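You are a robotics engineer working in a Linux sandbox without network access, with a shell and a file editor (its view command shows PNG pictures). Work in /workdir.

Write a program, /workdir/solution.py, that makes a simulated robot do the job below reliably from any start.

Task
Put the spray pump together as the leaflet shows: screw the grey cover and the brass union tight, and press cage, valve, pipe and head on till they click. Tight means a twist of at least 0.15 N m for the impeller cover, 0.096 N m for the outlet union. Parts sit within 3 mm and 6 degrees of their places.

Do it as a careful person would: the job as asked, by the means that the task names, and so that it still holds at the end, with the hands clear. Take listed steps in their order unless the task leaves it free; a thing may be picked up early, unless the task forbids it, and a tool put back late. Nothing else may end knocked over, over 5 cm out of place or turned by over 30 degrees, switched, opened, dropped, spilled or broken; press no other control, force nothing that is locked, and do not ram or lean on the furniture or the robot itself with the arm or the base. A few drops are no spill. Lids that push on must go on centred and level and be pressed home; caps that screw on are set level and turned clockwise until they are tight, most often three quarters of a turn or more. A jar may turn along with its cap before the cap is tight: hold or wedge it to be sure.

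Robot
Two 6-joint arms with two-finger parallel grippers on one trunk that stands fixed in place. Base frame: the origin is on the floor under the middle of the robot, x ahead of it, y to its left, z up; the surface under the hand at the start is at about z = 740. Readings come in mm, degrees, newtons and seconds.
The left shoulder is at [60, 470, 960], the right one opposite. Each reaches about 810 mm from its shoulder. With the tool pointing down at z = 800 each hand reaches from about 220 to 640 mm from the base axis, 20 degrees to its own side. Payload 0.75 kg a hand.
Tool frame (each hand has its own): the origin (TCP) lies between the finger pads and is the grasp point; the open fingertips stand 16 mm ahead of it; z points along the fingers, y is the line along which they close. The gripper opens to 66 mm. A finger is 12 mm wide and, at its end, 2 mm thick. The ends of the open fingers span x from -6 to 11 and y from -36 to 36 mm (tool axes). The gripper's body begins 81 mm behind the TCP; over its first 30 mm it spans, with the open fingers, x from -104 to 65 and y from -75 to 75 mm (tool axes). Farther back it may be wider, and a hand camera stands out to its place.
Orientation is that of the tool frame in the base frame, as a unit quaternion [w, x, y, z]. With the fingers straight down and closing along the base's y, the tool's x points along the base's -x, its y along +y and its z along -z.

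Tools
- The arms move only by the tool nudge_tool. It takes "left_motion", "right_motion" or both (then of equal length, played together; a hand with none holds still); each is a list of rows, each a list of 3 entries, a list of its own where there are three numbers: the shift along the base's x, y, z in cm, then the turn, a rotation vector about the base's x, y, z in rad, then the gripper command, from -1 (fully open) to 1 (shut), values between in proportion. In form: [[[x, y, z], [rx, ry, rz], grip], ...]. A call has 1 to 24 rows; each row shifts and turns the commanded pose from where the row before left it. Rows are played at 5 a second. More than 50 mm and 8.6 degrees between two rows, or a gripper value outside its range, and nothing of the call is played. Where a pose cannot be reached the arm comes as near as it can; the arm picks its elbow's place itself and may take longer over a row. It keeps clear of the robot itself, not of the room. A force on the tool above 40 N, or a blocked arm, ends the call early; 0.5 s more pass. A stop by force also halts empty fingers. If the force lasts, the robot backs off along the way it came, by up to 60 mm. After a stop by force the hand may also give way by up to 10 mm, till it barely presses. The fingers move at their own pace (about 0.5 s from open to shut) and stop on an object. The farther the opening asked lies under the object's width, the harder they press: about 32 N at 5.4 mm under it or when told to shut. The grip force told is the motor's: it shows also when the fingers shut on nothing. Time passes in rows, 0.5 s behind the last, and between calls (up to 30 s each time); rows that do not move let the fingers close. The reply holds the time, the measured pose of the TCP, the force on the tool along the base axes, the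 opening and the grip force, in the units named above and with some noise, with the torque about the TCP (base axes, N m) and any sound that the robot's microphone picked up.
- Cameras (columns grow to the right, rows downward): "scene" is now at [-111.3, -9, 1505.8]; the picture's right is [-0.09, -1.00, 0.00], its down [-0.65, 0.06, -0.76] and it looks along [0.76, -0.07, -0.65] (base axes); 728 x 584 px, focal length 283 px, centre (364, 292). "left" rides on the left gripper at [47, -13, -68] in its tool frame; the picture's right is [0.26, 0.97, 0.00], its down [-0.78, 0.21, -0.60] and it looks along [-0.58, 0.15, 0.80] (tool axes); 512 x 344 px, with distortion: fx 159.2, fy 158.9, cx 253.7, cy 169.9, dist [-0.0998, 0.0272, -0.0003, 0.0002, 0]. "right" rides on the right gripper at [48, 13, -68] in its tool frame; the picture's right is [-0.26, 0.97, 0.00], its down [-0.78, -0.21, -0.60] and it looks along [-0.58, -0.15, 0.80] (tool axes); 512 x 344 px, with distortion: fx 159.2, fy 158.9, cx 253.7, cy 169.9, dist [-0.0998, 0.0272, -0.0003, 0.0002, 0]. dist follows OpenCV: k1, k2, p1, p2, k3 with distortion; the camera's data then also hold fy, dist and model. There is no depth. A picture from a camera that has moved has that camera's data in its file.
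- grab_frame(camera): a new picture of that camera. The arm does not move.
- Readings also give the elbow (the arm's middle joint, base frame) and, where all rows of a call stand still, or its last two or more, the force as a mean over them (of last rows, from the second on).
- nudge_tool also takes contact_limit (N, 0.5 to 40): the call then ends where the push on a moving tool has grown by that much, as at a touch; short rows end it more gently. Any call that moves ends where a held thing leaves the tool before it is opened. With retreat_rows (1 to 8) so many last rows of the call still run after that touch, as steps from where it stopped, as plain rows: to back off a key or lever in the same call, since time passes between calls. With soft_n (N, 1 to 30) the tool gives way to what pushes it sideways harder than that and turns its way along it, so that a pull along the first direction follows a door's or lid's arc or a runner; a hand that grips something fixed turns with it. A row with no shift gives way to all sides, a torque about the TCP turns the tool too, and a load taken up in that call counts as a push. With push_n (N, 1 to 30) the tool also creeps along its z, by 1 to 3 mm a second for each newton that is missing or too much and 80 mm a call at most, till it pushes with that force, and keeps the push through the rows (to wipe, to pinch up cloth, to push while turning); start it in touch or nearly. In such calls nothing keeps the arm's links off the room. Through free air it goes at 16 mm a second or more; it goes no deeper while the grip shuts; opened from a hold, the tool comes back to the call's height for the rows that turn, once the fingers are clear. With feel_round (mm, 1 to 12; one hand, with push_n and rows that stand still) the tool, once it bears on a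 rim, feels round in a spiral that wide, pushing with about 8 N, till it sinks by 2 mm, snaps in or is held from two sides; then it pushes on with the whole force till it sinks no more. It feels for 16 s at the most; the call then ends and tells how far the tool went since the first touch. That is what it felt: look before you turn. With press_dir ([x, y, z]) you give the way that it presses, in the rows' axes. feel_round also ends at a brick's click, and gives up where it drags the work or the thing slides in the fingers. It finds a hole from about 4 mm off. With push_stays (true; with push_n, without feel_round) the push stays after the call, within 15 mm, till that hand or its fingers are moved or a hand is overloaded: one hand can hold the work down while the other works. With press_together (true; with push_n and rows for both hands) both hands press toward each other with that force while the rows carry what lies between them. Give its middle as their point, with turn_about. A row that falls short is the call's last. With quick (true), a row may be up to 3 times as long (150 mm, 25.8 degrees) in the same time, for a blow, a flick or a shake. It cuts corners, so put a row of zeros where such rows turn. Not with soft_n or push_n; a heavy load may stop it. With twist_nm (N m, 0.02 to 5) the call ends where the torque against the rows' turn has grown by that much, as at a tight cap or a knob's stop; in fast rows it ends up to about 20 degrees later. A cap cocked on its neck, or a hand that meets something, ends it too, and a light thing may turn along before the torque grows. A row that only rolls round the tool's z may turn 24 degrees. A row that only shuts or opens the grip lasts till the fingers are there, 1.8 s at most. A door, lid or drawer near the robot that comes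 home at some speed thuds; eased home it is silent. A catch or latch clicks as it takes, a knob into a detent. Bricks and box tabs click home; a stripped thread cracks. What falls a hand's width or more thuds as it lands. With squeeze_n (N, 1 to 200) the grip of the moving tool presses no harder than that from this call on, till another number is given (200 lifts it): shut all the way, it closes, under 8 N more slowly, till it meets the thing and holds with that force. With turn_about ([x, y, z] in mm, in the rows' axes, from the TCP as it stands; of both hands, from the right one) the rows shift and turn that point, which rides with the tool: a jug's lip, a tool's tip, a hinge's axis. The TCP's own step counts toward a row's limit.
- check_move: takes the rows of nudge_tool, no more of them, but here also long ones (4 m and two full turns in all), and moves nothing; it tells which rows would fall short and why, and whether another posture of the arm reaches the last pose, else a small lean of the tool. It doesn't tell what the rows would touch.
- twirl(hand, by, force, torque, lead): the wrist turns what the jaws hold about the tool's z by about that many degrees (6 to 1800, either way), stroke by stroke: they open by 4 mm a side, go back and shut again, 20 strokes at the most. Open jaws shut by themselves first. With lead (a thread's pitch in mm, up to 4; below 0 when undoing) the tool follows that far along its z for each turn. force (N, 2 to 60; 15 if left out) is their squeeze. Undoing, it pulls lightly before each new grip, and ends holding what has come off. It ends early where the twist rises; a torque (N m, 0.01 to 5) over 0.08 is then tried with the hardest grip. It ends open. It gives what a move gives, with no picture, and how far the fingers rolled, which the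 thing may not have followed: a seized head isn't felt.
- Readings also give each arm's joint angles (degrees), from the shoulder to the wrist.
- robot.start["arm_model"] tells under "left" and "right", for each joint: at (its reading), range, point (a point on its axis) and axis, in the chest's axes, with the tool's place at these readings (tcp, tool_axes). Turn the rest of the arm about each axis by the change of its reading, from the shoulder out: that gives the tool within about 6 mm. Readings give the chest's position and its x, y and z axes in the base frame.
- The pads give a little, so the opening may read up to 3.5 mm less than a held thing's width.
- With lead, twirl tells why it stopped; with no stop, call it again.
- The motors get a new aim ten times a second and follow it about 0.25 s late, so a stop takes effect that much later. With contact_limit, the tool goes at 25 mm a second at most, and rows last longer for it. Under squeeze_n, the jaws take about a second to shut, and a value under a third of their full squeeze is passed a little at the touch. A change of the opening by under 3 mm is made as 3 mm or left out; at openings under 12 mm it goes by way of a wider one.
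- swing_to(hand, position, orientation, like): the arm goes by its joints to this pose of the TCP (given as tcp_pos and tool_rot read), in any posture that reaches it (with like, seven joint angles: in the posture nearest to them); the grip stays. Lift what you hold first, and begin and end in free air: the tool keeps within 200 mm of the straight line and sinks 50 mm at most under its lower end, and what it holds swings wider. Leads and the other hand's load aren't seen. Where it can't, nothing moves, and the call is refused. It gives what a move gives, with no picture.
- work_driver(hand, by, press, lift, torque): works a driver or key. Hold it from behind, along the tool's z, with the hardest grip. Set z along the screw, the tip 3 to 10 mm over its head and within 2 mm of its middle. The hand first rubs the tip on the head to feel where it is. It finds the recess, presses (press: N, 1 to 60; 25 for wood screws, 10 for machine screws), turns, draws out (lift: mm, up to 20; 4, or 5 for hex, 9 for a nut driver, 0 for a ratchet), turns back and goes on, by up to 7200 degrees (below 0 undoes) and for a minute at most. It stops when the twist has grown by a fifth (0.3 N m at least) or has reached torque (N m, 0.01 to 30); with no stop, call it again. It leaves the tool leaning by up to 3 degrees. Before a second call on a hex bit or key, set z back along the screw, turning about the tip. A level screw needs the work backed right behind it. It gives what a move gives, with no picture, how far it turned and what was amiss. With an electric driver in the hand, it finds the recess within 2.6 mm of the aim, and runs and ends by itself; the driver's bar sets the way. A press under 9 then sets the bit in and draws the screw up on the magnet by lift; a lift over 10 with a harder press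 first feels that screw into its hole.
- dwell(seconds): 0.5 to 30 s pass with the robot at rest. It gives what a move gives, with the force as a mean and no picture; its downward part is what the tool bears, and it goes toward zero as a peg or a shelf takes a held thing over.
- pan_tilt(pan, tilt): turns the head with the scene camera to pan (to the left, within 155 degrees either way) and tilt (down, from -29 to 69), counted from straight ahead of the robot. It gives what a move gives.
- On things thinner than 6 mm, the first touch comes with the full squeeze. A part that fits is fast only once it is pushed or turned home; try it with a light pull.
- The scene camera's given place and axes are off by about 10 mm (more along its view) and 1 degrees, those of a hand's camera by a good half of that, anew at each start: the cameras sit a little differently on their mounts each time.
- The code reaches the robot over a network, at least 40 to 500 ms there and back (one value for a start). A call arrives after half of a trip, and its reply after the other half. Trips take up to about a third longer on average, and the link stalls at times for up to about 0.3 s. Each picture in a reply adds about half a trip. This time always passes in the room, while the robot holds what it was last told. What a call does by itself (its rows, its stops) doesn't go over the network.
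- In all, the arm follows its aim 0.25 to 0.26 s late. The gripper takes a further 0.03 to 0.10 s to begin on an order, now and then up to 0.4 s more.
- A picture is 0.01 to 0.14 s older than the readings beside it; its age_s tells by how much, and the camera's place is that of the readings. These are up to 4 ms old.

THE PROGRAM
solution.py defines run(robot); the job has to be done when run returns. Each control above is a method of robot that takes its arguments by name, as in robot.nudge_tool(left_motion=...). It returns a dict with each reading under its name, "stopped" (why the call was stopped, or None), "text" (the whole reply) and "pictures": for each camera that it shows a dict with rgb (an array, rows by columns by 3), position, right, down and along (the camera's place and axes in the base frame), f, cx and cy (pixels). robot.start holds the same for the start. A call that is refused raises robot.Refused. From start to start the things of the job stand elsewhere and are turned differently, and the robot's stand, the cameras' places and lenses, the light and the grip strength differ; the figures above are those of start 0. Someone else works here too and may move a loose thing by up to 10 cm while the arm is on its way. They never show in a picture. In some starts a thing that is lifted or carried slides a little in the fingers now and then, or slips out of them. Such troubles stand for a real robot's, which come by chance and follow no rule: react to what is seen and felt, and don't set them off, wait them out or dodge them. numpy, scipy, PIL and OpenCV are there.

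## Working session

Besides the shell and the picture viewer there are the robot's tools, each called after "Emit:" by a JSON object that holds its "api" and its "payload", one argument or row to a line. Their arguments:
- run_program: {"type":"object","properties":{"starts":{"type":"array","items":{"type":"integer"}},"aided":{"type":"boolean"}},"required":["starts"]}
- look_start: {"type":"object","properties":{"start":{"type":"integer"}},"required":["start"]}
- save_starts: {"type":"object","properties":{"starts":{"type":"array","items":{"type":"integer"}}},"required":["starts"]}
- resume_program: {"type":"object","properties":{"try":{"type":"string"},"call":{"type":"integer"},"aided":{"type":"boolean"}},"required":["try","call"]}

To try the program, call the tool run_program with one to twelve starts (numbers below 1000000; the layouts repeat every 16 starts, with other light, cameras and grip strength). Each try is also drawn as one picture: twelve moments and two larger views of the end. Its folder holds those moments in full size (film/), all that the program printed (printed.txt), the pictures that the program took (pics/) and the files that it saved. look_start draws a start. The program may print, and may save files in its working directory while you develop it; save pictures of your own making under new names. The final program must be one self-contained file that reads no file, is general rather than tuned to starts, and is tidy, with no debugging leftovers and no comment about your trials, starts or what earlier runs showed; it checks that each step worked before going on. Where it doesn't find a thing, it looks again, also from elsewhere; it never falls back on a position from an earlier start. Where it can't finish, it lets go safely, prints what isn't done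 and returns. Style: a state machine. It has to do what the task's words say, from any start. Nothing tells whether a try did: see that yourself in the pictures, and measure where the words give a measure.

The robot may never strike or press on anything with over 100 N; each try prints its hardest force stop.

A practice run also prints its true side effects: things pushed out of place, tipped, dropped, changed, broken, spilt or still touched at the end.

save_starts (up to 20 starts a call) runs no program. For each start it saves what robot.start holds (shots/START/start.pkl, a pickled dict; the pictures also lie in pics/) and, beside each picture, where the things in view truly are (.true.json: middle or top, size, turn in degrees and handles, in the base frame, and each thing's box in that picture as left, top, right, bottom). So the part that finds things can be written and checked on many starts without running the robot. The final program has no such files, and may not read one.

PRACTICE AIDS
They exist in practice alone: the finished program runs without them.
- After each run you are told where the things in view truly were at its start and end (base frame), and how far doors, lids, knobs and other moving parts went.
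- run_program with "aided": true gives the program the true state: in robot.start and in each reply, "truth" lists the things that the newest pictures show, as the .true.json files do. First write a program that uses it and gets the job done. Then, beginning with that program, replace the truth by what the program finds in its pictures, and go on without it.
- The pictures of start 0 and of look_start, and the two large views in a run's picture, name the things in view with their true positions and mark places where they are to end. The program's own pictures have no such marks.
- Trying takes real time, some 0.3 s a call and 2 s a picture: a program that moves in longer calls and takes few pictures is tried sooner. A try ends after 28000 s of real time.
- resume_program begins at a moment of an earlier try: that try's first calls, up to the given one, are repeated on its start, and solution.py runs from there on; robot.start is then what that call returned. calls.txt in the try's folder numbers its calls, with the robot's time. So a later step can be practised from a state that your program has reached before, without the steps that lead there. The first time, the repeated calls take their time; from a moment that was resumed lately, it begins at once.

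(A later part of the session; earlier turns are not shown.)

```bash
cd /workdir && cat src/f_plan.py; cat src/a_base.py
```

```text
# ------------------------------------------------------------------ the pump as the leaflet shows it

# Where a part is taken, and its width there. The rubber seal stays round if it is taken by its wall, at that radius,
# and foam if the fingers only close to a set opening. Heavy parts lie deeper in the fingers. Some grips only serve to
# turn a part over. The body is taken by its neck, or by the cover once that is on.
Grip = namedtuple("Grip", "height width x wall opening depth seats", defaults=[0.0, 0.0, 0.0, 0.0, True])
GRIPS = {"body": [Grip(60.5, 38.4, x=NECK), Grip(63.5, 52.2, x=NECK)],
         "impeller": [Grip(43, 8.4), Grip(10, 15.4, seats=False)],
         "seal": [Grip(4.8, 5.6, wall=22.6)],
         "cover": [Grip(28, 17.4), Grip(6, 52.2, seats=False)],
         "blue ring": [Grip(8.5, 41.4, opening=38.2)],
         "white ring": [Grip(7.5, 42, opening=38.5)],
         "cage": [Grip(22, 49.6)],
         "union": [Grip(16, 25, depth=3)],
         "valve": [Grip(20, 21.2)],
         "pipe": [Grip(44, 17)],
         "head": [Grip(25.5, 37.8), Grip(8, 15.6, seats=False)]}

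# The steps in their order. A part goes on the body's axis at x, led by the part that it is "on". Its foot enters its
# seat at one height, stops by itself at the next and is home at the last. Fingertips can press on its shoulder.
Seat = namedtuple("Seat", "x on entry stop home fixing shoulder")
Shoulder = namedtuple("Shoulder", "height opening")
SEATS = {"impeller": Seat(NECK, "body", 38.5, 16, 16, None, Shoulder(31, 15)),
         "seal": Seat(NECK, "body", 62.7, 52.2, 52.2, None, Shoulder(3, 44)),
         "cover": Seat(NECK, "body", 62.7, 60, 55.5, "screw", None),
         "blue ring": Seat(NECK, "cover", 95, 68, 68, None, Shoulder(13, 27)),
         "white ring": Seat(NECK, "cover", 95, 81.5, 81.5, None, Shoulder(11.3, 27)),
         "cage": Seat(NECK, "cover", 93, 69, 68, "click", Shoulder(31, 20)),
         "union": Seat(OUTLET, "body", 55, 53, 47, "screw", None),
         "valve": Seat(OUTLET, "union", 81, 78, 69, "click", Shoulder(28.4, 13)),
         "pipe": Seat(OUTLET, "valve", 109, 98, 97, "click", Shoulder(56, 12)),
         "head": Seat(OUTLET, "pipe", 165, 163, 153, "click", Shoulder(30, 16))}

# Where the fingertips go to turn a part, its width there, its turn till it is home, the push (N) that keeps the body
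# from turning along, and the twist (N m) to end with, which leaves a margin for the wrist's own friction.
Thread = namedtuple("Thread", "height width turn push twist")
THREADS = {"cover": Thread(3.5, 52.2, 725, 15, 0.42), "union": Thread(13.5, 25, 1075, 10, 0.3)}

# For setting a part down to take it anew: the tilt at which it is let go and the one at which it then rests.
LANDINGS = {"impeller": [(74, 74)], "seal": [(0, 0), (45, 0)], "cover": [(0, 0), (45, 0), (122, 122)],
            "blue ring": [(0, 0), (45, 0)], "white ring": [(0, 0), (45, 0)], "cage": [(0, 0), (25, 0), (90, 90)],
            "union": [(90, 90)], "valve": [(0, 0), (12, 0), (90, 90)], "pipe": [(90, 90)], "head": [(0, 0), (65, 62), (84, 62)]}

# Places for the body's neck, first the one where both arms reach the pump well, and the body's heading there.
BENCHES, BENCH_HEADING = [np.array([x, y, TABLE]) for x, y in ((305, 22), (310, -75), (310, 110), (385, -60), (385, 100))], -85


# ------------------------------------------------------------------ planning

PAD = np.array([3.0, 0.0, 12.0])
SIGHT = unit([-0.3, 0.0, 1.0])
CLEARANCE, RELEASE = 16.0, 9.0
TOOL_TURNS = [(slant, tool_axes(spin, slant)) for slant in range(-170, 190, 10) for spin in range(0, 360, 15)]
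FINE_TURNS = [(slant, tool_axes(spin, slant)) for slant in range(-176, 184, 4) for spin in range(0, 360, 8)]

# A way to take a part: the slant is the tool's angle to the part's axis. Unless it is direct, the part is set down again.
Hold = namedtuple("Hold", "cost arm grip slant tool direct", defaults=[True])
Setting = namedtuple("Setting", "cost tool")
NO_SETTING = Setting(math.inf, None)


def cheapest(options):
    return sorted(options, key=lambda option: option[0])


def grip_point(arm, grip):
    """Where the axis of a held part passes the pads, in the tool's frame. The seal lies to the camera's side."""
    return PAD + [0, arm.sign * grip.wall, -grip.depth]


def about_pad(R):
    """A turn of the tool about the middle of its pads."""
    return pose(R, PAD - R @ PAD)


def wide_open(grip):
    return min(grip.width + CLEARANCE, 3 * grip.width, FULL_GAP)


class Planner:
    """Chooses poses and ways that the arms can reach without touching anything."""

    def __init__(self, world):
        self.world = world

    def obstacles(self, arm, *but):
        carried = (arm, self.world.held(arm) or arm)
        return [part for part in self.world.known() if part.holder not in carried and part not in but]

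    def room(self, points, parts, floor=TABLE):
        """The least distance of points from the table, the wall, the robot's base plate and the given parts."""
        least = min((points[:, 2] - floor).min(), (points[:, 1] + 590).min(),
                    np.maximum(points[:, 0] - 186, points[:, 2] - 835).min())
        for part in parts:
            if np.linalg.norm(points - part.middle, axis=1).min() < part.height / 2 + (95 if part.name == "body" else 50):
                least = min(least, part.distance(points, part.pose))
        return min(least, Solid.HALO - 1)

    def hand_room(self, T, gap, parts, floor=TABLE):
        """The room that the fingers and, with a wider margin, the hand's body have at a pose."""
        fingers, body = hand_points(round(min(gap, FULL_GAP)))
        return min(self.room(apply(T, fingers), parts, floor), self.room(apply(T, body), parts, floor) - 6)

    def strain(self, arm, T, margin=3):
        """How ill a tool pose suits the arm: infinite beyond its reach, and high where the leaflet may stand."""
        q = arm.joints_for(T, margin)
        if q is None:
            return math.inf
        near_limit = np.maximum(0, 15 - np.minimum(q - JOINT_LOW, JOINT_HIGH - q)).sum()
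        too_far = (apply(T, hand_points(FULL_GAP)[1]) @ [1, 0, -0.36]).max() + 0.36 * TABLE - LEAFLET
        return (max(0, 70 - q[2]) ** 2 / 100 + near_limit / 3 + abs(q[3]) / 60 + abs(q[5]) / 120 + max(0, 30 - q[4]) / 4
                + max(0, too_far) / 2)

    def way(self, arm, T):
        """Joint angles along a way to a pose, over whatever stands between."""
        goal, load, parts = arm.joints_for(T, margin=-2), self.world.held(arm), self.obstacles(arm)
        if goal is None:
            raise Trouble("a pose is out of reach")
        points = np.vstack([*hand_points(round(max(arm.gap, arm.opening))), *([apply(load.local, load.rims)] if load else [])])

        def room_at(q):
            return self.room(apply(arm.forward(q), points), parts, TABLE + 25)

        def raised(q, by):
            above = arm.joints_for(shifted(arm.forward(q), by * UP))
            return q - [0, by / 9, 0, 0, 0, 0] if above is None else above

        at_ends, ways = [room_at(arm.q), room_at(goal)], []
        for first, last in ((0, 0), (40, 0), (0, 40), (40, 40), (90, 40), (40, 90), (90, 90), (150, 150), (220, 220)):
            corners = [arm.q, raised(arm.q, first), raised(goal, last), goal]
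            path = [q for a, b in zip(corners, corners[1:]) if norm(b - a) > 0.01 for q in arm.joint_path(b, a)] or [goal]
            wanted = np.minimum(20, np.minimum(at_ends[0] - 1 + 4 * np.arange(len(path)), at_ends[1] - 1 + 4 * np.arange(len(path))[::-1]))
            ways.append(((wanted - [room_at(q) for q in path]).max(), path))
            if ways[-1][0] <= 0:
                break
        return cheapest(ways)[0][1]

    def views(self, arm, target, distance, count, slope=0, across=(0, 0, 0)):
        """Tool poses, with their costs, from which the hand camera has a point in clear sight from sides that differ.

        Views are preferred that slope so far from the vertical, and that look across the given direction.
        """
        found, chosen = [], []
        usual = list(itertools.product((-40, 0, 40), (-15, 0, 15, 30, 45), (-70, 0, 70)))
        awkward = list(itertools.product((-80, -40, 0, 40, 80), (-45, -30, -15, 0, 15), (-150, -110, 0, 110, 150)))
        for index, (turn, lean, roll) in enumerate(usual + awkward):
            if index == len(usual) and len(found) >= 2 * count:
                break
            R = tool_axes(arm.bearing(target) + turn, lean, roll)
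            T = pose(R, target - R @ (SIGHT * distance + arm.mount[:3, 3]))
            cost = self.strain(arm, T) + abs(angle_between(R @ SIGHT, -UP) - slope) / 15 + 40 * (R @ SIGHT @ across) ** 2
            if cost < math.inf and self.hand_room(T, FULL_GAP, self.obstacles(arm), TABLE + 25) > 12:
                found.append(Setting(cost, T))
        for _ in range(min(count, len(found))):
            chosen.append(min(found, key=lambda view: view.cost + sum(
                max(0, 40 - angle_between(view.tool[:3, :3] @ SIGHT, other.tool[:3, :3] @ SIGHT)) / 5 for other in chosen)))
        return chosen

    def holds(self, arm, part, at, failed=(), turns=TOOL_TURNS):
        """The best way to take a part that is at a pose, for each grip and slant. Ways that failed are shunned."""
        tilt, others, best = angle_between(at[:3, 2], UP), self.obstacles(arm, part), {}
        frame = at[:3, :3] if part.name == "body" else turn_onto(UP, at[:3, 2]) @ rot_z(heading_of(at[:3, 2]) if tilt > 5 else 0)
        floor = min(apply(at, part.rims)[:, 2].min(), BOARD)
        grips = [GRIPS["body"][self.world.parts["cover"].done]] if part.name == "body" else GRIPS[part.name]
        for grip, (index, (slant, R)) in itertools.product(grips, enumerate(turns)):
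            R, key = frame @ R, (grip, index if part.name == "body" else slant)
            T = pose(R, apply(at, [grip.x, 0, grip.height]) - R @ grip_point(arm, grip))
            if grip.wall and at[2, 3] > BOARD + 6:
                # With the outer finger lower, the inner one scrapes over the peg and does not ride up over the seal.
                T = T @ about_pad(from_rotvec([-0.21 * arm.sign, 0, 0]))
                R = T[:3, :3]
            if abs(R[2, 1]) > 0.52 or R[2, 2] > -0.35 or (grip.wall and abs(slant) > 50):
                continue
            fingers = hand_points(round(grip.width) + 2)[0]
            sunk = max(0, floor + 1 - apply(T, fingers)[:, 2].min())
            T = shifted(T, sunk * UP)
            before = shifted(T, 22 * unit(UP - R[:, 2]))
            cost = max(self.strain(arm, T), self.strain(arm, shifted(T, 35 * UP))) + sunk
            cost += 12 * abs(R[2, 1]) + 60 * max(0, abs(R[2, 1]) - 0.35, R[2, 2] + 0.45)
            cost += sum(8 * math.exp(-np.degrees(norm(to_rotvec(R @ U[:3, :3].T))) / 40) for U in failed)
            if part.name == "body":
                cost += 6 * abs(R[:, 0] @ at[:3, 0]) + (slant / 11) ** 2
            if grip.wall:
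                cost += 0.7 * abs(slant) + (tilt > 9) * (apply(at, part.rims)[:, 2].max() - apply(T, PAD)[2])
            if sunk > 5 or cost >= best.get(key, NO_SETTING).cost or part.distance(apply(T, fingers), at) < 0:
                continue
            room = min(self.hand_room(U, wide_open(grip), others, floor - 8) for U in (T, before))
            cost += max(0, 8 - room) + 3 * max(0, -room) + max(0, BOSS + 7 - apply(T, hand_points(FULL_GAP)[1])[:, 2].min()) / 2
            if room > -4 and self.hand_room(T, grip.width, [], floor) > 0 and cost < best.get(key, NO_SETTING).cost:
                best[key] = Hold(cost, arm, grip, slant, T)
        return list(best.values())

    def setting(self, arm, part, local, width, at):
        """The best tool pose that brings a part, held at local, to a pose; a round part may be spun about its axis."""
        options, best, others = [], NO_SETTING, self.obstacles(arm, part)
        for spin in (0,) if part.name == "body" else range(0, 360, 10):
            T = at @ pose(rot_z(spin)) @ inverse(local)
            if T[2, 2] < -0.2:
                options.append(Setting(max(self.strain(arm, T), self.strain(arm, shifted(T, 45 * UP))), T))
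        for cost, T in cheapest(options):
            if cost >= best.cost:
                break
            room = self.hand_room(T, width + RELEASE, others, TABLE - 1)
            if room > 0 and cost + max(0, 4 - room) < best.cost:
                best = Setting(cost + max(0, 4 - room), T)
        return best

    def seating(self, arm, part, local, grip):
        """The best tool pose for letting a part go at its seat. One that is not fixed may drop the last bit."""
        seat, best, width = SEATS[part.name], NO_SETTING, grip.width
        if grip.wall:
            return self.setting(arm, part, local, width, pose(p=self.world.body.point(seat.entry + 6, seat.x)))
        for drop in (0,) if seat.fixing else (1, 4, 7, 11, 15):
            height = (seat.stop if seat.fixing == "screw" else seat.home) + drop
            if drop / 2 < best.cost and height < seat.entry - 1:
                cost, T = self.setting(arm, part, local, width, pose(p=self.world.body.point(height, seat.x)))
                best = cheapest([best, Setting(cost + drop / 2, T)])[0]
        return best

    def peep(self, arm, T, point):
        """A tool pose near the given one from which the held part and the fingers do not hide a point."""
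        ray = unit(PAD - arm.mount[:3, 3])
        clear = T[:3, :3] @ unit(np.cross([0, 1, 0], ray))
        for lift in (0, 15, 30):
            lacking = 26 - (point - apply(T, PAD) - lift * UP) @ clear
            U = shifted(T, lift * UP - unit(clear * [1, 1, 0]) * np.clip(lacking, 0, 45))
            if self.strain(arm, U) < math.inf and self.hand_room(U, arm.gap, self.obstacles(arm)) > 10:
                return U
        return T

    def spare_spot(self, arm, part):
        """A free place on the table that an arm reaches well."""
        others = self.obstacles(arm, part)
        spots = [np.array([x, -arm.sign * y, TABLE]) for x in (330, 360, 390) for y in range(150, 400, 30)]
        return min(spots, key=lambda spot: norm(spot[:2] - [380, -arm.sign * 220]) + sum(
            3 * max(0, (150 if other.name == "body" else 100) - norm((other.middle - spot)[:2])) for other in others))

    def bench(self):
        """Where the body's neck belongs: clear of loose parts, and well away from one that could not be taken beside it."""
        body = self.world.body
        loose = [part for part in self.world.known() if part.found and part.holder is None and part is not body]

        def cost(spot):
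            middle, is_new = spot + rot_z(BENCH_HEADING)[:, 0] * -NECK, norm(spot - body.point(0, NECK)) > 35
            ranges = [150 if any(norm(part.middle - place) < 25 for place in part.dead_ends) else 90 * is_new for part in loose]
            return norm(spot - BENCHES[0]) + 4 * sum(max(0, far - norm((part.middle - middle)[:2])) for part, far in zip(loose, ranges))

        return min(BENCHES, key=cost)

    def landings(self, arm, part):
        """Poses at which a part may be set down, each with the cost of going on from there."""
        if part.name == "body":
            bench, turns = self.bench(), [(off, rot_z(BENCH_HEADING + off)) for off in range(-180, 180, 10)]
            return [Setting(abs(off) / 4 + 15 * (abs(off) > 20), pose(R, bench - R[:, 0] * NECK)) for off, R in turns]
        spot, found = self.spare_spot(arm, part), []

        def lying(tilt, heading):
            R = rot_z(heading) @ rot_y(tilt)
            return pose(R, spot - R[:, 2] * [1, 1, 0] * part.height / 2 - UP * (part.rims @ R[2]).min())

        for tilt, rest in LANDINGS[part.name]:
            for heading in range(0, 360, 30) if tilt else (0,):
                onward = [hold.cost + self.slant_cost(part, hold) for hold in self.holds(arm, part, lying(rest, heading))]
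                found.append(Setting(12 + min(onward, default=math.inf) + abs(tilt - rest) / 5, lying(tilt, heading)))
        return found

    @staticmethod
    def slant_cost(part, hold):
        """A slanted tool sees the seat less well, and presses less well."""
        if abs(hold.slant) > 70 or not hold.grip.seats:
            return math.inf
        presses = SEATS[part.name].fixing == "click"
        return (hold.slant / (12 if hold.slant > 0 else 14)) ** 2 + presses * max(0, abs(hold.slant) - 30) * 0.7

    def choose(self, part, failed):
        """How to take a part: so that it can go to its seat, or else so that it can be set down more handily. Or None."""
        for turns in (TOOL_TURNS, FINE_TURNS):
            holds = cheapest(hold for arm in self.world.arms for hold in self.holds(arm, part, part.pose, failed, turns))
            if len(holds) > 2:
                break
        best = Hold(math.inf, None, None, None, None)
        for hold in [] if part.name == "body" else cheapest(hold._replace(cost=hold.cost + self.slant_cost(part, hold)) for hold in holds):
            if hold.cost < best.cost:
                cost = hold.cost + self.seating(hold.arm, part, inverse(hold.tool) @ part.pose, hold.grip).cost
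                best = cheapest([best, hold._replace(cost=cost)])[0]
        for arm in self.world.arms:
            own = [hold for hold in holds if hold.arm is arm]
            for onward, at in cheapest(self.landings(arm, part)) if own and own[0].cost + 14 < best.cost else ():
                for hold in itertools.takewhile(lambda hold: hold.cost + onward < best.cost, own):
                    cost = hold.cost + onward + self.setting(arm, part, inverse(hold.tool) @ part.pose, hold.grip.width, at).cost
                    best = cheapest([best, hold._replace(cost=cost, direct=False)])[0]
        return None if best.arm is None else best

    def dragging(self, part):
        """The arm and the tool pose that put the open fingertips beside a part, as near to its middle as they reach."""
        rims, options = apply(part.pose, part.rims), []
        for arm, share in itertools.product(self.world.arms, (0.1, 0.3, 0.5)):
            inward = unit((arm.shoulder - part.middle) * [1, 1, 0])
            point = part.middle + share * ((rims - part.middle) @ inward).max() * inward + 3 * UP
            for turn, lean, roll in itertools.product((-10, 0, 10), range(0, 66, 2), (0, -160, 160)):
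                R = tool_axes(arm.bearing(point) + turn, lean, roll)
                T = pose(R, point - R @ [PAD[0], 0, TIPS])
                cost = max(self.strain(arm, T, 0), self.strain(arm, shifted(T, 25 * UP), 0)) / 3 + 20 * share
                if cost < math.inf and self.hand_room(T, FULL_GAP, self.obstacles(arm)) > 0:
                    cost += 3 * max(0, arm.solve(T)[1] - arm.offset[1] - 68.5)
                    options.append((cost + 2 * max(0, BOARD + 4 - apply(T, hand_points(FULL_GAP)[1])[:, 2].min()), arm, T))
        if not options:
            raise Trouble("it is out of reach")
        return cheapest(options)[0][1:]

    def laying(self, arm, part, width):
        """The best tool pose for setting the held part down; failing that, it keeps its attitude."""
        spot, best = self.spare_spot(arm, part), NO_SETTING
        for onward, at in cheapest(self.landings(arm, part)):
            if onward < best.cost:
                cost, T = self.setting(arm, part, part.local, width, at)
                best = cheapest([best, Setting(onward + cost, T)])[0]
        if best.tool is None:
            turn = rot_z(arm.bearing(spot) - arm.bearing(part.middle))
            return pose(turn, spot - turn @ part.middle) @ arm.pose
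        return best.tool

    def from_above(self, arm, part, point, gap):
        """The best turn of a tool that points straight down at a point, with one finger on a tilted part's high side."""
        options = [pose(tool_axes(heading), point + TIPS * UP) for heading in range(0, 360, 15)]
        others = self.obstacles(arm, part)
        return min(options, key=lambda T: self.strain(arm, T) + max(0, 8 - self.hand_room(T, gap, others))
                   + 40 * abs(T[:3, 0] @ part.axis))[:3, :3]
"""Assembles the spray pump as its leaflet shows, with two arms and their hand cameras.

Lengths are in mm and angles in degrees unless said otherwise. A pose is a 4 x 4 matrix.
"""
import functools
import itertools
import math
import re
from collections import namedtuple

import cv2
import numpy as np
from scipy.spatial.transform import Rotation

TABLE, BOARD, BOSS, DECK = 740.0, 749.0, 761.0, 791.0
WORK_AREA = np.array([[172.0, -580.0], [765.0, 480.0]])
LEAFLET = 680.0  # The leaflet leans back from somewhere beyond this x.
UP = np.array([0.0, 0.0, 1.0])


# ------------------------------------------------------------------ geometry

def unit(v):
    v = np.asarray(v, float)
    return v / (np.linalg.norm(v, axis=-1, keepdims=True) + 1e-12)


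def norm(v):
    return float(np.linalg.norm(v))


def rot_y(angle):
    c, s = math.cos(math.radians(angle)), math.sin(math.radians(angle))
    return np.array([[c, 0, s], [0, 1, 0], [-s, 0, c]])


def rot_z(angle):
    c, s = math.cos(math.radians(angle)), math.sin(math.radians(angle))
    return np.array([[c, -s, 0], [s, c, 0], [0, 0, 1]])


def from_rotvec(v):
    return cv2.Rodrigues(np.array(v, float))[0]


def to_rotvec(R):
    return Rotation.from_matrix(R).as_rotvec()


def pose(R=np.eye(3), p=(0, 0, 0)):
    T = np.eye(4)
    T[:3, :3], T[:3, 3] = R, p
    return T


def inverse(T):
    return pose(T[:3, :3].T, -T[:3, :3].T @ T[:3, 3])


def apply(T, points):
    return np.asarray(points, float) @ T[:3, :3].T + T[:3, 3]


def shifted(T, by):
    return pose(T[:3, :3], T[:3, 3] + by)


def swung(T, R, point):
    """A pose after a turn about a point."""
    return pose(R, point - R @ point) @ T


def from_twist(x):
    """The pose of a shift (mm) and a rotation vector (rad)."""
    return pose(from_rotvec(x[3:]), x[:3])


def to_twist(T):
    return np.r_[T[:3, 3], to_rotvec(T[:3, :3])]


def angle_between(a, b):
    return math.degrees(math.acos(np.clip(unit(a) @ unit(b), -1, 1)))


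def heading_of(v):
    return math.degrees(math.atan2(v[1], v[0]))


def wrap(angle):
    return (angle + 180) % 360 - 180


def turn_onto(a, b):
    """The least rotation that takes direction a to direction b."""
    axis = np.cross(a, b)
    if norm(axis) < 1e-9:
        axis = np.cross(a, [0.6, 0.8, 0.1])
    return from_rotvec(unit(axis) * math.radians(angle_between(a, b)))


def tool_axes(heading, lean=0.0, roll=0.0):
    """Fingers down, leaning towards the heading; without roll the hand camera is behind them."""
    return rot_z(heading) @ rot_y(180 - lean) @ rot_z(roll)
```

```bash
cd /workdir && cat src/d_sight.py | sed -n 1,224p; cat dev/harness.py; cat dev/ins.py; cat dev/x_res.py; cat dev/res.txt; cat dev/stub_res.py
```

```text
# ------------------------------------------------------------------ pictures

# Colours as log(red / green) and log(blue / green), taken against those of the table's wood.
TINTS = {"grey": (-0.17, 0.27), "red": (0.7, 0.05), "blue": (-0.8, 0.95), "teal": (-0.85, 0.28), "yellow": (0.05, -1.05)}
SCATTER = np.random.default_rng(0).normal(size=(2400, 6))


def sample(image, pixels):
    flat = np.clip(pixels, -9, 2000).reshape(-1, pixels.shape[-2], 2).astype(np.float32)
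    return cv2.remap(image, flat, None, cv2.INTER_LINEAR).reshape(*pixels.shape[:-1], *image.shape[2:])


def grown(mask, by):
    return cv2.dilate(mask, cv2.getStructuringElement(cv2.MORPH_ELLIPSE, (2 * by + 1, 2 * by + 1)))


def window(image, corner, shape):
    """A part of an image, with zeros where it reaches beyond the image."""
    move = np.array([[1, 0, -corner[0]], [0, 1, -corner[1]]], float)
    return cv2.warpAffine(image, move, (int(shape[1]), int(shape[0])), flags=cv2.INTER_NEAREST)


class Picture:
    """A hand camera's picture, with the means to lay shapes over it. Shapes are posed in the camera's frame."""

    def __init__(self, shot):
        self.focal = np.array([shot["f"], shot.get("fy", shot["f"])])
        self.centre = np.array([shot["cx"], shot["cy"]]) - 0.5
        self.lens = np.array(shot.get("dist", np.zeros(5)))
        self.rgb = cv2.GaussianBlur(shot["rgb"].astype(np.float32), (0, 0), 0.7)
        logs = np.log(self.rgb + 18)
        self.tones = np.dstack([np.sqrt(self.rgb.mean(2) + 18) / 5.5, 1.5 * (logs[..., 0] - logs[..., 1]),
                                1.5 * (logs[..., 2] - logs[..., 1])])
        soft = cv2.GaussianBlur(self.tones, (0, 0), 1.0)
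        self.slopes = cv2.Sobel(soft, -1, 1, 0) / 4, cv2.Sobel(soft, -1, 0, 1) / 4
        self.free = np.pad(np.ones(np.array(self.rgb.shape[:2]) - 4, np.float32), 2)
        self.table, self.colour, self.light, self.wood, self.stains = None, None, None, None, {}

    def pixels(self, points):
        depth = np.maximum(points[..., 2], 1e-3)
        x, y = np.clip(points[..., 0] / depth, -3, 3), np.clip(points[..., 1] / depth, -3, 3)
        k1, k2, p1, p2, _ = self.lens
        r = x * x + y * y
        gain = 1 + k1 * r + k2 * r * r
        return np.stack([x * gain + 2 * p1 * x * y + p2 * (r + 2 * x * x),
                         y * gain + p1 * (r + 2 * y * y) + 2 * p2 * x * y], -1) * self.focal + self.centre

    def rays(self, pixels):
        K = np.array([[self.focal[0], 0, self.centre[0]], [0, self.focal[1], self.centre[1]], [0, 0, 1]])
        flat = cv2.undistortPoints(np.array(pixels, float).reshape(-1, 1, 2), K, self.lens)[:, 0]
        return unit(np.c_[flat, np.ones(len(flat))])

    def blank(self, hulls):
        """Leaves out the parts of the picture that convex hulls cover."""
        covered = np.zeros(self.free.shape, np.uint8)
        for hull in hulls:
            flat = np.clip(hull[:, :2] / np.maximum(hull[:, 2:], 2), -30, 30).astype(np.float32)
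            corners = cv2.convexHull(flat)[:, 0]
            rim = np.concatenate([np.linspace(a, b, 40) for a, b in zip(corners, np.roll(corners, -1, 0))])
            cv2.fillPoly(covered, [np.round(self.pixels(np.c_[rim, np.ones(len(rim))])).astype(np.int32)], 1)
        self.free[grown(covered, 2) > 0] = 0

    def balance(self, camera):
        """Marks where the picture shows the work area, and takes its colours against the wood there."""
        height, width = self.free.shape
        grid = np.stack(np.meshgrid(np.arange(1.5, width, 4), np.arange(1.5, height, 4)), -1)
        rays = (self.rays(grid) @ camera[:3, :3].T).reshape(*grid.shape[:2], 3)
        spots = camera[:2, 3] + rays[..., :2] * (BOARD - camera[2, 3]) / np.minimum(rays[..., 2:], -1e-3)
        inside = ((spots > WORK_AREA[0]) & (spots < WORK_AREA[1])).all(-1).astype(np.uint8)
        self.table = cv2.resize(inside, (width, height), interpolation=cv2.INTER_NEAREST) * self.free > 0
        logs = np.log(cv2.GaussianBlur(self.rgb, (0, 0), 0.7) + 3)
        self.colour, self.light = logs[..., [0, 2]] - logs[..., [1]], logs.mean(2)
        colours = self.colour[self.table if self.table.sum() > 2000 else self.free > 0][::7]
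        woody = (np.abs(colours - [0.25, -0.4]) < [0.15, 0.25]).all(1)
        self.colour -= np.median(colours[woody] if woody.sum() > 100 else colours, 0)
        self.wood = (np.abs(self.colour - [0.06, -0.12]) < [0.14, 0.22]).all(2) * self.free
        self.colour -= cv2.blur(self.colour * self.wood[..., None], (41, 41)) / (cv2.blur(self.wood, (41, 41))[..., None] + 0.1)

    def stain(self, tint):
        """How much each pixel has of a tint, from 0 to 1."""
        if tint not in self.stains:
            own = np.array(TINTS[tint], np.float32)
            share = self.colour @ own / (own @ own)
            astray = np.linalg.norm(self.colour - np.clip(share, 0, 1 + norm(own))[..., None] * own, axis=2) / norm(own)
            self.stains[tint] = np.clip((share - 0.2) / 0.4, 0, 1) * np.clip((0.6 - astray) / 0.25, 0, 1)
        return self.stains[tint]

    def silhouette(self, solids, M, margin=6):
        """The mask of solids at pose M in a window round them, and that window's upper left pixel."""
        rims = [np.clip(self.pixels(apply(M, solid.rims)), -300, 800) for solid in solids]
        every = np.concatenate([rim.reshape(-1, 2) for rim in rims])
        corner = np.floor(every.min(0)).astype(int) - margin
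        mask = np.zeros((np.ceil(every.max(0)).astype(int) + margin + 1 - corner)[::-1], np.uint8)
        for solid, rim in zip(solids, rims):
            rim = np.round((rim - corner) * 4).astype(np.int32)
            for k in range(len(rim) - 1):
                cv2.fillConvexPoly(mask, cv2.convexHull(rim[k:k + 2].reshape(-1, 2)), 1, shift=2)
            if solid.outline[0, 0] > 0:
                low, high = (cv2.fillConvexPoly(np.zeros_like(mask), cv2.convexHull(end), 1, shift=2) for end in rim[[0, -1]])
                mask[(low & high) > 0] = 0
        return mask, corner

    def slide(self, stain, solids, M, box):
        """Slides a silhouette about a box of pixels: how well it covers the stain at best, and the shift for that."""
        mask, corner = self.silhouette(solids, M)
        band = grown(mask, 5) - grown(mask, 1)
        size = np.array(mask.shape[::-1])
        reach = np.abs(box - size) // 2 + 5
        pattern = (mask / max(mask.sum(), 1) - band / max(band.sum(), 1)).astype(np.float32)
        scores = cv2.matchTemplate(window(stain, corner - reach, (size + 2 * reach)[::-1]), pattern, cv2.TM_CCORR)
        _, best, _, where = cv2.minMaxLoc(scores)
        return best, where - reach

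    def likeness(self, stain, solids, M):
        """How much of the stain a silhouette holds, how much lies round it, and how much lighter it is than that."""
        mask, corner = self.silhouette(solids, M)
        stain, free, light = (window(image, corner, mask.shape) for image in (stain, self.free, self.light))
        inside = (mask > 0) & (free > 0)
        band = (grown(mask, 6) > grown(mask, 2)) & (free > 0)
        if inside.sum() < 10 or band.sum() < 10:
            return 0.0, 0.0, 0.0
        return stain[inside].mean(), stain[band].mean(), np.median(light[inside]) - np.median(light[band])

    def outline(self, solids, M, others=()):
        """The visible edge points of solids at pose M: places, pixels, normals, their gain for a twist, weights."""
        eye = inverse(M)[:3, 3]
        points, tangents, outward, weights = (np.concatenate(c) for c in zip(*[s.edges(eye) for s in solids if s.sharp]))
        seen = apply(M, points)
        keep = np.nonzero((weights > 0) & (seen[:, 2] > 12) & (sample(self.free, self.pixels(seen)) > 0.99))[0]
        for screens, N in [(solids, M), *others]:
            back = inverse(N)
            for screen in screens:
                if len(keep) and isinstance(screen, Solid):
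                    keep = keep[~screen.hides(apply(back, seen[keep]), back[:3, 3])]
        pixels = self.pixels(seen[keep])
        gain = np.stack([(self.pixels(seen[keep] + 0.01 * axis) - pixels) / 0.01 for axis in M[:3, :3].T], -1)
        normals = unit(np.einsum("nij,nj->ni", gain, tangents[keep])[:, ::-1] * [1, -1])
        normals *= np.where(np.einsum("ni,nij,nj->n", normals, gain, outward[keep]) < 0, -1, 1)[:, None]
        gain = np.einsum("ni,nij->nj", normals, gain)
        return points[keep], pixels, normals, np.c_[gain, np.cross(points[keep], gain)], weights[keep]

    def profile(self, pixels, normals, reach):
        """Steps along the normals, how much the picture changes at each, and how clear an edge peaks there (0 to 1)."""
        steps = np.arange(-reach - 1, reach + 1.01, 0.5)
        across, along = normals[:, None], normals[:, None, ::-1] * [-1, 1]
        probes = pixels[:, None] + across * steps[:, None]
        change = sum(sample(self.tones, probes + 0.6 * across + k * along) - sample(self.tones, probes - 0.6 * across + k * along)
                     for k in (-1, 0, 1)) / 3
        strength = np.linalg.norm(change, axis=2) * (sample(self.free, probes) > 0.99)
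        before, at, after = strength[:, :-2], strength[:, 1:-1], strength[:, 2:]
        peaks = (at > before) & (at >= after) & (before > 0) & (after > 0)
        return steps, strength, np.pad(peaks * np.clip((at - 0.025) / 0.08, 0, 1), ((0, 0), (1, 1)))

    def match(self, pixels, normals, reach):
        """How far along each normal the picture's nearest clear edge lies, and how clear it is."""
        steps, strength, clear = self.profile(pixels, normals, reach)
        merit = (clear > 0) * np.minimum(strength, 0.35) ** 0.7 * np.exp(-0.5 * (steps / (0.6 * reach)) ** 2)
        rows, best = np.arange(len(pixels)), merit[:, 1:-1].argmax(1) + 1
        a, b, c = (strength[rows, best + k] for k in (-1, 0, 1))
        return np.where(clear[rows, best] > 0, steps[best] + 0.25 * (a - c) / np.minimum(a - 2 * b + c, -1e-6), 0), clear[rows, best]

    def search(self, solids, M, spread, others=()):
        """The twist within the spread whose shift lays the outline best on the picture's edges."""
        points, _, normals, gain, weights = self.outline(solids, M, others)
        if len(points) < 8:
            return np.zeros(6)
        variances, axes = np.linalg.eigh(spread[:3, :3])
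        axes = axes * np.sqrt(np.maximum(variances, 1e-9))
        counts = 3 * np.sqrt(((gain[:, :3] @ axes) ** 2).mean(0)) / 1.1
        counts = np.round(counts / max(1, (np.prod(2 * counts + 1) / 5000) ** (1 / 3))).astype(int)
        grid = np.stack(np.meshgrid(*[np.arange(-n, n + 1) * 3 / max(n, 1) for n in counts]), -1).reshape(-1, 3)
        grid = grid[np.linalg.norm(grid, axis=1) < 3.3]
        some = slice(None, None, max(1, len(points) // 90))
        pixels = self.pixels(apply(M, points[some] + (grid @ axes.T)[:, None]))
        slope = sum(sample(self.slopes[k], pixels) * normals[some, k:k + 1] for k in (0, 1))
        edgy = np.where(sample(self.free, pixels) > 0.99, np.minimum(np.linalg.norm(slope, axis=2), 0.15) / 0.15, 0.25)
        merit = edgy @ weights[some] / weights[some].sum() - 0.01 * (grid ** 2).sum(1)
        return spread[:, :3] @ np.linalg.solve(spread[:3, :3], axes @ grid[merit.argmax()])

    def explore(self, solids, M, spread, others, twist):
        """The best of many twists about a first one, each rated by the edges that lie along the outline's normals."""
        _, pixels, normals, gain, weights = self.outline(solids, M @ from_twist(twist), others)
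        if len(pixels) < 8:
            return twist
        some = slice(None, None, max(1, len(pixels) // 70))
        steps, _, clear = self.profile(pixels[some], normals[some], 10)
        gain, weights, prior = gain[some], weights[some] / weights[some].sum(), np.linalg.inv(spread + 1e-9 * np.eye(6))
        cloud = np.linalg.cholesky(np.linalg.inv(prior / 1.4 ** 2 + gain.T @ (gain * weights[:, None]) / 2.0 ** 2)).T
        best = twist[None]
        for width, scatter, kept in ((1.3, 1.0, 30), (0.9, 0.3, 10), (0.7, 0.12, 1)):
            edgy = (clear[:, None] * np.exp(-0.5 * ((steps[:, None] - steps) / width) ** 2)).max(2)
            tries = np.vstack([best, np.resize(best, SCATTER.shape) + scatter * SCATTER @ cloud])
            at = np.clip(((tries - twist) @ gain.T - steps[0]) * 2 + 0.5, 0, len(steps) - 1).astype(int)
            merit = edgy[np.arange(len(gain)), at] @ weights - 0.012 * ((tries @ prior) * tries).sum(1)
            best = tries[np.argsort(-merit)[:kept]]
        return best[0]

    def fit(self, solids, M, spread, others=(), twist=None):
        """Fits solids that are believed at M, within a spread, to the picture's edges."""
        if twist is None:
            twist = self.explore(solids, M, spread, others, self.search(solids, M, spread, others))
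        prior = np.zeros((9, 9))
        prior[:6, :6] = np.linalg.inv(spread + 1e-9 * np.eye(6))
        prior[6:, 6:] = np.diag(1 / np.array([0.3, 0.15, 0.15]) ** 2)
        for reach in (2.5, 2, 2, 2):
            _, pixels, normals, gain, weights = self.outline(solids, M @ from_twist(twist), others)
            if len(pixels) < 8:
                return Fit(M, 0.0, 0.0, 0.0, np.zeros((6, 6)), np.zeros(6))
            offsets, clear = self.match(pixels, normals, reach)
            J, wanted, x = np.c_[gain, weights == 1, normals], offsets + gain @ twist, np.r_[twist, 0, 0, 0]
            for _ in range(4):
                trust = clear * weights / (1 + ((wanted - J @ x) / (0.3 * reach)) ** 2) ** 2 / 0.7 ** 2
                H, pull = J.T @ (J * trust[:, None]), J.T @ (trust * wanted)
                x = np.linalg.solve(H + prior, pull)
            twist = x[:6]
        blur = H[:6, 6:] @ np.linalg.inv((H + prior)[6:, 6:])
        agreement = (clear * (np.abs(wanted - J @ x) < 0.8)) @ weights / weights.sum()
        return Fit(M @ from_twist(twist), agreement, weights.sum(), math.sqrt(twist @ prior[:6, :6] @ twist),
                   H[:6, :6] - blur @ H[6:, :6], pull[:6] - blur @ pull[6:])


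Fit = namedtuple("Fit", "pose agreement size surprise information pull")
"logging wrapper round sol.Job; writes log.txt / log.pkl / trace.pkl / checkpoints in the try's folder"
import sys,pickle,os,re,time,traceback; sys.path.insert(0,'/workdir/dev')
from viz import *
import sol
class Count:
    def __init__(s,robot): s.r=robot; s.n=0; s.g=0; s.start=robot.start; s.Refused=robot.Refused; s.tr={}; s.last=None; s.eat(robot.start); s.note=None
    def eat(s,r):
        for t in r.get('truth',[]) or []:
            if t['name'] in NAMES: s.tr[NAMES[t['name']]]=dict(t,n=s.n)
    def __getattr__(s,k):
        def f(**kw):
            s.n+=1; s.g+=k=='grab_frame'; r=getattr(s.r,k)(**kw); s.eat(r); s.last=r
            x=[l for l in r['text'].split('\n') if not re.match(r'(left|right)[_ ]|time|chest|head pan|truth|stops so far|\s*$',l)]
            if k!='grab_frame' and (x or r['stopped']) and s.note: s.note('    !',k,r['stopped'] or '',' | '.join(x)[:150])
            return r
        return f
def relink(J,rb):
    J.robot=J.world.robot=rb
    for a in J.world.arms: a.robot=rb
def run(robot,resume=None,first=None):
    rb=Count(robot); log=[]; trace=[]; out=open('log.txt','w'); t0=time.process_time()
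    if resume:
        J,rb.n,tr=pickle.load(open(resume,'rb')); rb.tr={**tr,**rb.tr}; relink(J,rb)
    else: J=Job(rb)
    W=J.world; H=J.hands
    def note(*a): print('[%d]'%rb.n,*a,file=out,flush=True)
    rb.note=note
    def rel(p):
        t=rb.tr.get(p.name); b=rb.tr.get('body'); s=''
        if p.local is None: return 'unknown'
        c=p.point(TH[p.name]/2)
        if p.name!='body' and W.body.local is not None and norm((c-W.body.point(0,SEATS[p.name].x))[:2])<30:
            x=SEATS[p.name].x; s='est%s/%.0f'%(c-W.body.point(TH[p.name]/2,x),p.tilt)
            if t and b: s+=' true%s/%d'%(np.array(t['centre'])-np.r_[b['centre'][:2],740+TH[p.name]/2]-rot_z(b['yaw'])[:,0]*x,t['tilt'])
        else:
            s='est%s/%.0f/%.0f'%(c.round(),p.tilt,heading_of(p.pose[:3,0] if p.name=='body' else p.axis))
            if t: s+=' true%s/%d/%d'%(np.array(t['centre']),t['tilt'],t['yaw'] if p.name=='body' else wrap(t['yaw']-90))
        return s+('(old)' if t and rb.n-t['n']>3 else '')
    def wrapm(cls,name,after=None,before=None):
        f0=getattr(cls,name)
        def f(s,*a,**k):
            if before: before(s,*a,**k)
            r=f0(s,*a,**k)
            if after: after(r,s,*a,**k)
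            return r
        f.__name__=name; setattr(cls,name,f)
    def snapped(p,s,arm,blank=True):
        log.append(dict(n=rb.n,g=rb.g,truth=rb.last.get('truth'),side=arm.side,gap=arm.gap,mount=arm.mount.copy(),q=arm.q,cam=arm.camera,fits={},parts={q.name:q.pose for q in W.known()},shot={k:v for k,v in rb.last['pictures'][arm.side].items() if k!='rgb'}))
    wrapm(World,'snap',snapped)
    def rated(r,s,pic,part,fit):
        old=log[-1]['fits'].get(part.name)
        if old is None or r>old[4]: log[-1]['fits'][part.name]=(fit.pose,fit.agreement,fit.size,fit.surprise,r)
    wrapm(World,'rating',rated)
    see0=World.see
    def see(s,arm,pic,p,*a,**k):
        T=p.local.copy(); r=see0(s,arm,pic,p,*a,**k); d=norm(apply(T,UP*p.height/2)-apply(p.local,UP*p.height/2)); t=angle_between(T[:3,2],p.local[:3,2])
        if a and a[0] and (d>3 or t>5): note('  jump',p.name,'%.1f/%.0f'%(d,t),rel(p),fits(p))
        return r
    World.see=see
    def fits(*ps): return ' '.join('%s %.2f/%.0f/%.1f'%(p.name[:4],*log[-1]['fits'][p.name][1:4]) for p in ps if p.name in log[-1]['fits'])
    wrapm(World,'weigh',lambda r,s,a,p,c: note('  ends',r[:2].round(2),'%.2f'%r.max(),rel(p)))
    wrapm(World,'rethink',lambda r,s,p,T: note('  RETHINK',rel(p)))
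    wrapm(World,'see_fingers',lambda r,s,a: r or note('  fingers NOT seen',a.side))
    wrapm(World,'adopt',lambda r,s,arm,pic,p,*a,**k: note('  adopt',p.name,rel(p)))
    wrapm(World,'refind',lambda r,s,arm,pic,p,*a,**k: r or note('  unseen',p.name,fits(p)))
    wrapm(Planner,'choose',lambda h,s,p,f: h and note('  hold',h.arm.side,'slant',h.slant,'cost %.0f'%h.cost,'direct' if h.direct else 'stage',h.grip.height))
    def inhand(p): return 'pad%s axis%s'%(apply(inverse(p.local),PAD),(p.local[:3,2]*57).round())
    wrapm(Hands,'take',lambda r,s,p,h: note('  took gap',h.arm.gap,'F',h.arm.push,inhand(p),fits(p)))
    wrapm(Hands,'check_hold',lambda r,s,a,g,*o: note('  held gap',a.gap,'F',a.push,rel(W.held(a)),inhand(W.held(a)),fits(W.held(a),*o)))
    wrapm(Hands,'approach',lambda r,s,a,T,**k: r and note('  touch F',np.array(a.read('wrist_force')),'short by',a.pose[:3,3]-T[:3,3]))
    wrapm(Hands,'tighten',lambda r,s,a,p,w: note('  tighten',r,'q5 %.0f'%a.q[5]))
    wrapm(Arm,'press',lambda r,a,f,at,**k: f and note('    press',f,np.array(a.read('wrist_force')),a.pose[:3,3]))
    play0=Arm.play
    def play(a,aims,**k):
        e=dict(side=a.side,who=sys._getframe(1).f_code.co_name+'<'+sys._getframe(2).f_code.co_name,c0=a.command.copy(),q0=a.q_read.copy(),droop=a.droop.copy(),t0=a.readings['time'],cmds=[q-a.offset+a.droop for q in aims[-1:]],p0=a.pose)
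        r=play0(a,aims,**k); e.update(n=rb.n,q1=a.q_read.copy(),t1=a.readings['time'],p1=a.pose,F=np.array(a.read('wrist_force')),M=np.array(a.read('moment')),gap=a.gap,stop=r,goal=sys._getframe(1).f_locals.get('T')); trace.append(e); return r
    Arm.play=play
    def state(name):
        f0=getattr(Job,name)
        def f(s):
            if name=='next_step':
                relink(J,None); W.arms[0].readings.pop('pictures',None); pickle.dump((J,rb.n,rb.tr),open('ck_%d.pkl'%rb.n,'wb')); relink(J,rb)
                pickle.dump(log,open('log.pkl','wb')); pickle.dump(trace,open('trace.pkl','wb'))
            else: note(name.upper(),J.part.name,rel(J.part) if name in('assess','recover') else 't=%.0f cpu=%.0f'%(W.arms[0].readings['time'],time.process_time()-t0))
            try: return f0(s)
            except (Trouble,rb.Refused) as e: note('TROUBLE',name,e); raise
            except Exception: note('TROUBLE BUG',traceback.format_exc()); raise
        f.__name__=name; setattr(Job,name,f)
    for n in 'prepare survey next_step locate assess accept fetch set_down insert screw unscrew push straighten dead_end recover check_base finish'.split(): state(n)
    if resume: Job.prepare=first or (lambda s:s.next_step)
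    try: J.run()
    except Exception: note(traceback.format_exc()); raise
    finally: pickle.dump(log,open('log.pkl','wb')); pickle.dump(trace,open('trace.pkl','wb'))
import glob,re,sys
rows={}
for f in sorted(glob.glob('/workdir/runs/0[5-9]*/log.txt')):
    if f.split('/')[-2]<'053': continue
    L=open(f).read().split('\n'); part=None
    for i,l in enumerate(L):
        m=re.match(r'\[\d+\] ([A-Z_]+) (\w+)',l)
        if m: part=m[2] if m[1]=='INSERT' else None; last=None; touch=False; n=0
        if part in('valve','pipe','head'):
            if 'held gap' in l: last=l; n+=1; touch='touch' in L[i-1] or 'touch' in L[i-2]
            if 'press 6 ' in l and last:
                rest=[]
                for x in L[i-2:i+16]:
                    if re.match(r'\[\d+\] LOCATE',x): break
                    rest.append(x)
                snap=any('snap' in x for x in rest)
                e=re.search(r'est\[(.*?)\]/(\d+) true\[(.*?)\]',last); lead=re.findall(r'(?:unio|valv|pipe) ([\d.]+/\d+/[\d.]+)$',last)
                rows.setdefault(part,[]).append((float(e[1].split()[2]),touch,snap,n-1,f.split('/')[-2],e[1],e[3],lead))
for p,r in rows.items():
    print(p,len(r),'snap',sum(x[2] for x in r))
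    print('  ok untouched',sorted(x[0] for x in r if x[2] and not x[1]))
    print('  ok touched',sorted(x[0] for x in r if x[2] and x[1]))
    for x in r:
        if not x[2]: print('  FAIL',x)
"resume from a checkpoint named in /workdir/dev/res.txt: 'RUN CKCALL LASTPART [force]' lines, chosen by start number"
import harness,os,glob,re
from viz import *
def run(robot,first=None):
    s=os.getcwd().split('start')[-1]
    r,c,last,*more=next(l.split() for l in open('/workdir/dev/res.txt') if l.split()[0].endswith('start'+s))
    def begin(J):
        for p in J.steps: p.solids=SHAPES[p.name]; p.tint,p.shade,p.rests,p.least_share=LOOKS[p.name]
        J.steps=J.steps[:1+[p.name for p in J.steps].index(last.replace('_',' '))]
        for a in J.world.arms:
            a.update({k:v for k,v in robot.start.items() if k!='pictures'}); a.relax()
        J.straightenings=0; J.hands.last_seen=[]; J.hands.busy=set(J.world.arms)
        if 'short' in more: import sol; sol.MOST_ROUNDS=6
        if 'force' in more:
            choose=Planner.choose; state=[]
            def once(s,p,f):
                if not state: state.append(1); p.dead_ends.append(p.middle); raise Trouble('forced dead end')
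                return choose(s,p,f)
            Planner.choose=once
        if 'bench' in more:
            bench=Planner.bench; Planner.bench=lambda s: bench(s) if J.world.parts['union'].done else BENCHES[int(more[1])]
        return first(J) if first else J.next_step
    harness.run(robot,resume='/workdir/runs/%s/ck_%s.pkl'%(r,c),first=begin)
071_start133 1080 head
071_start140 861 head
import sys; sys.path.insert(0,'/workdir/dev')
import x_res
def run(robot): x_res.run(robot)
```

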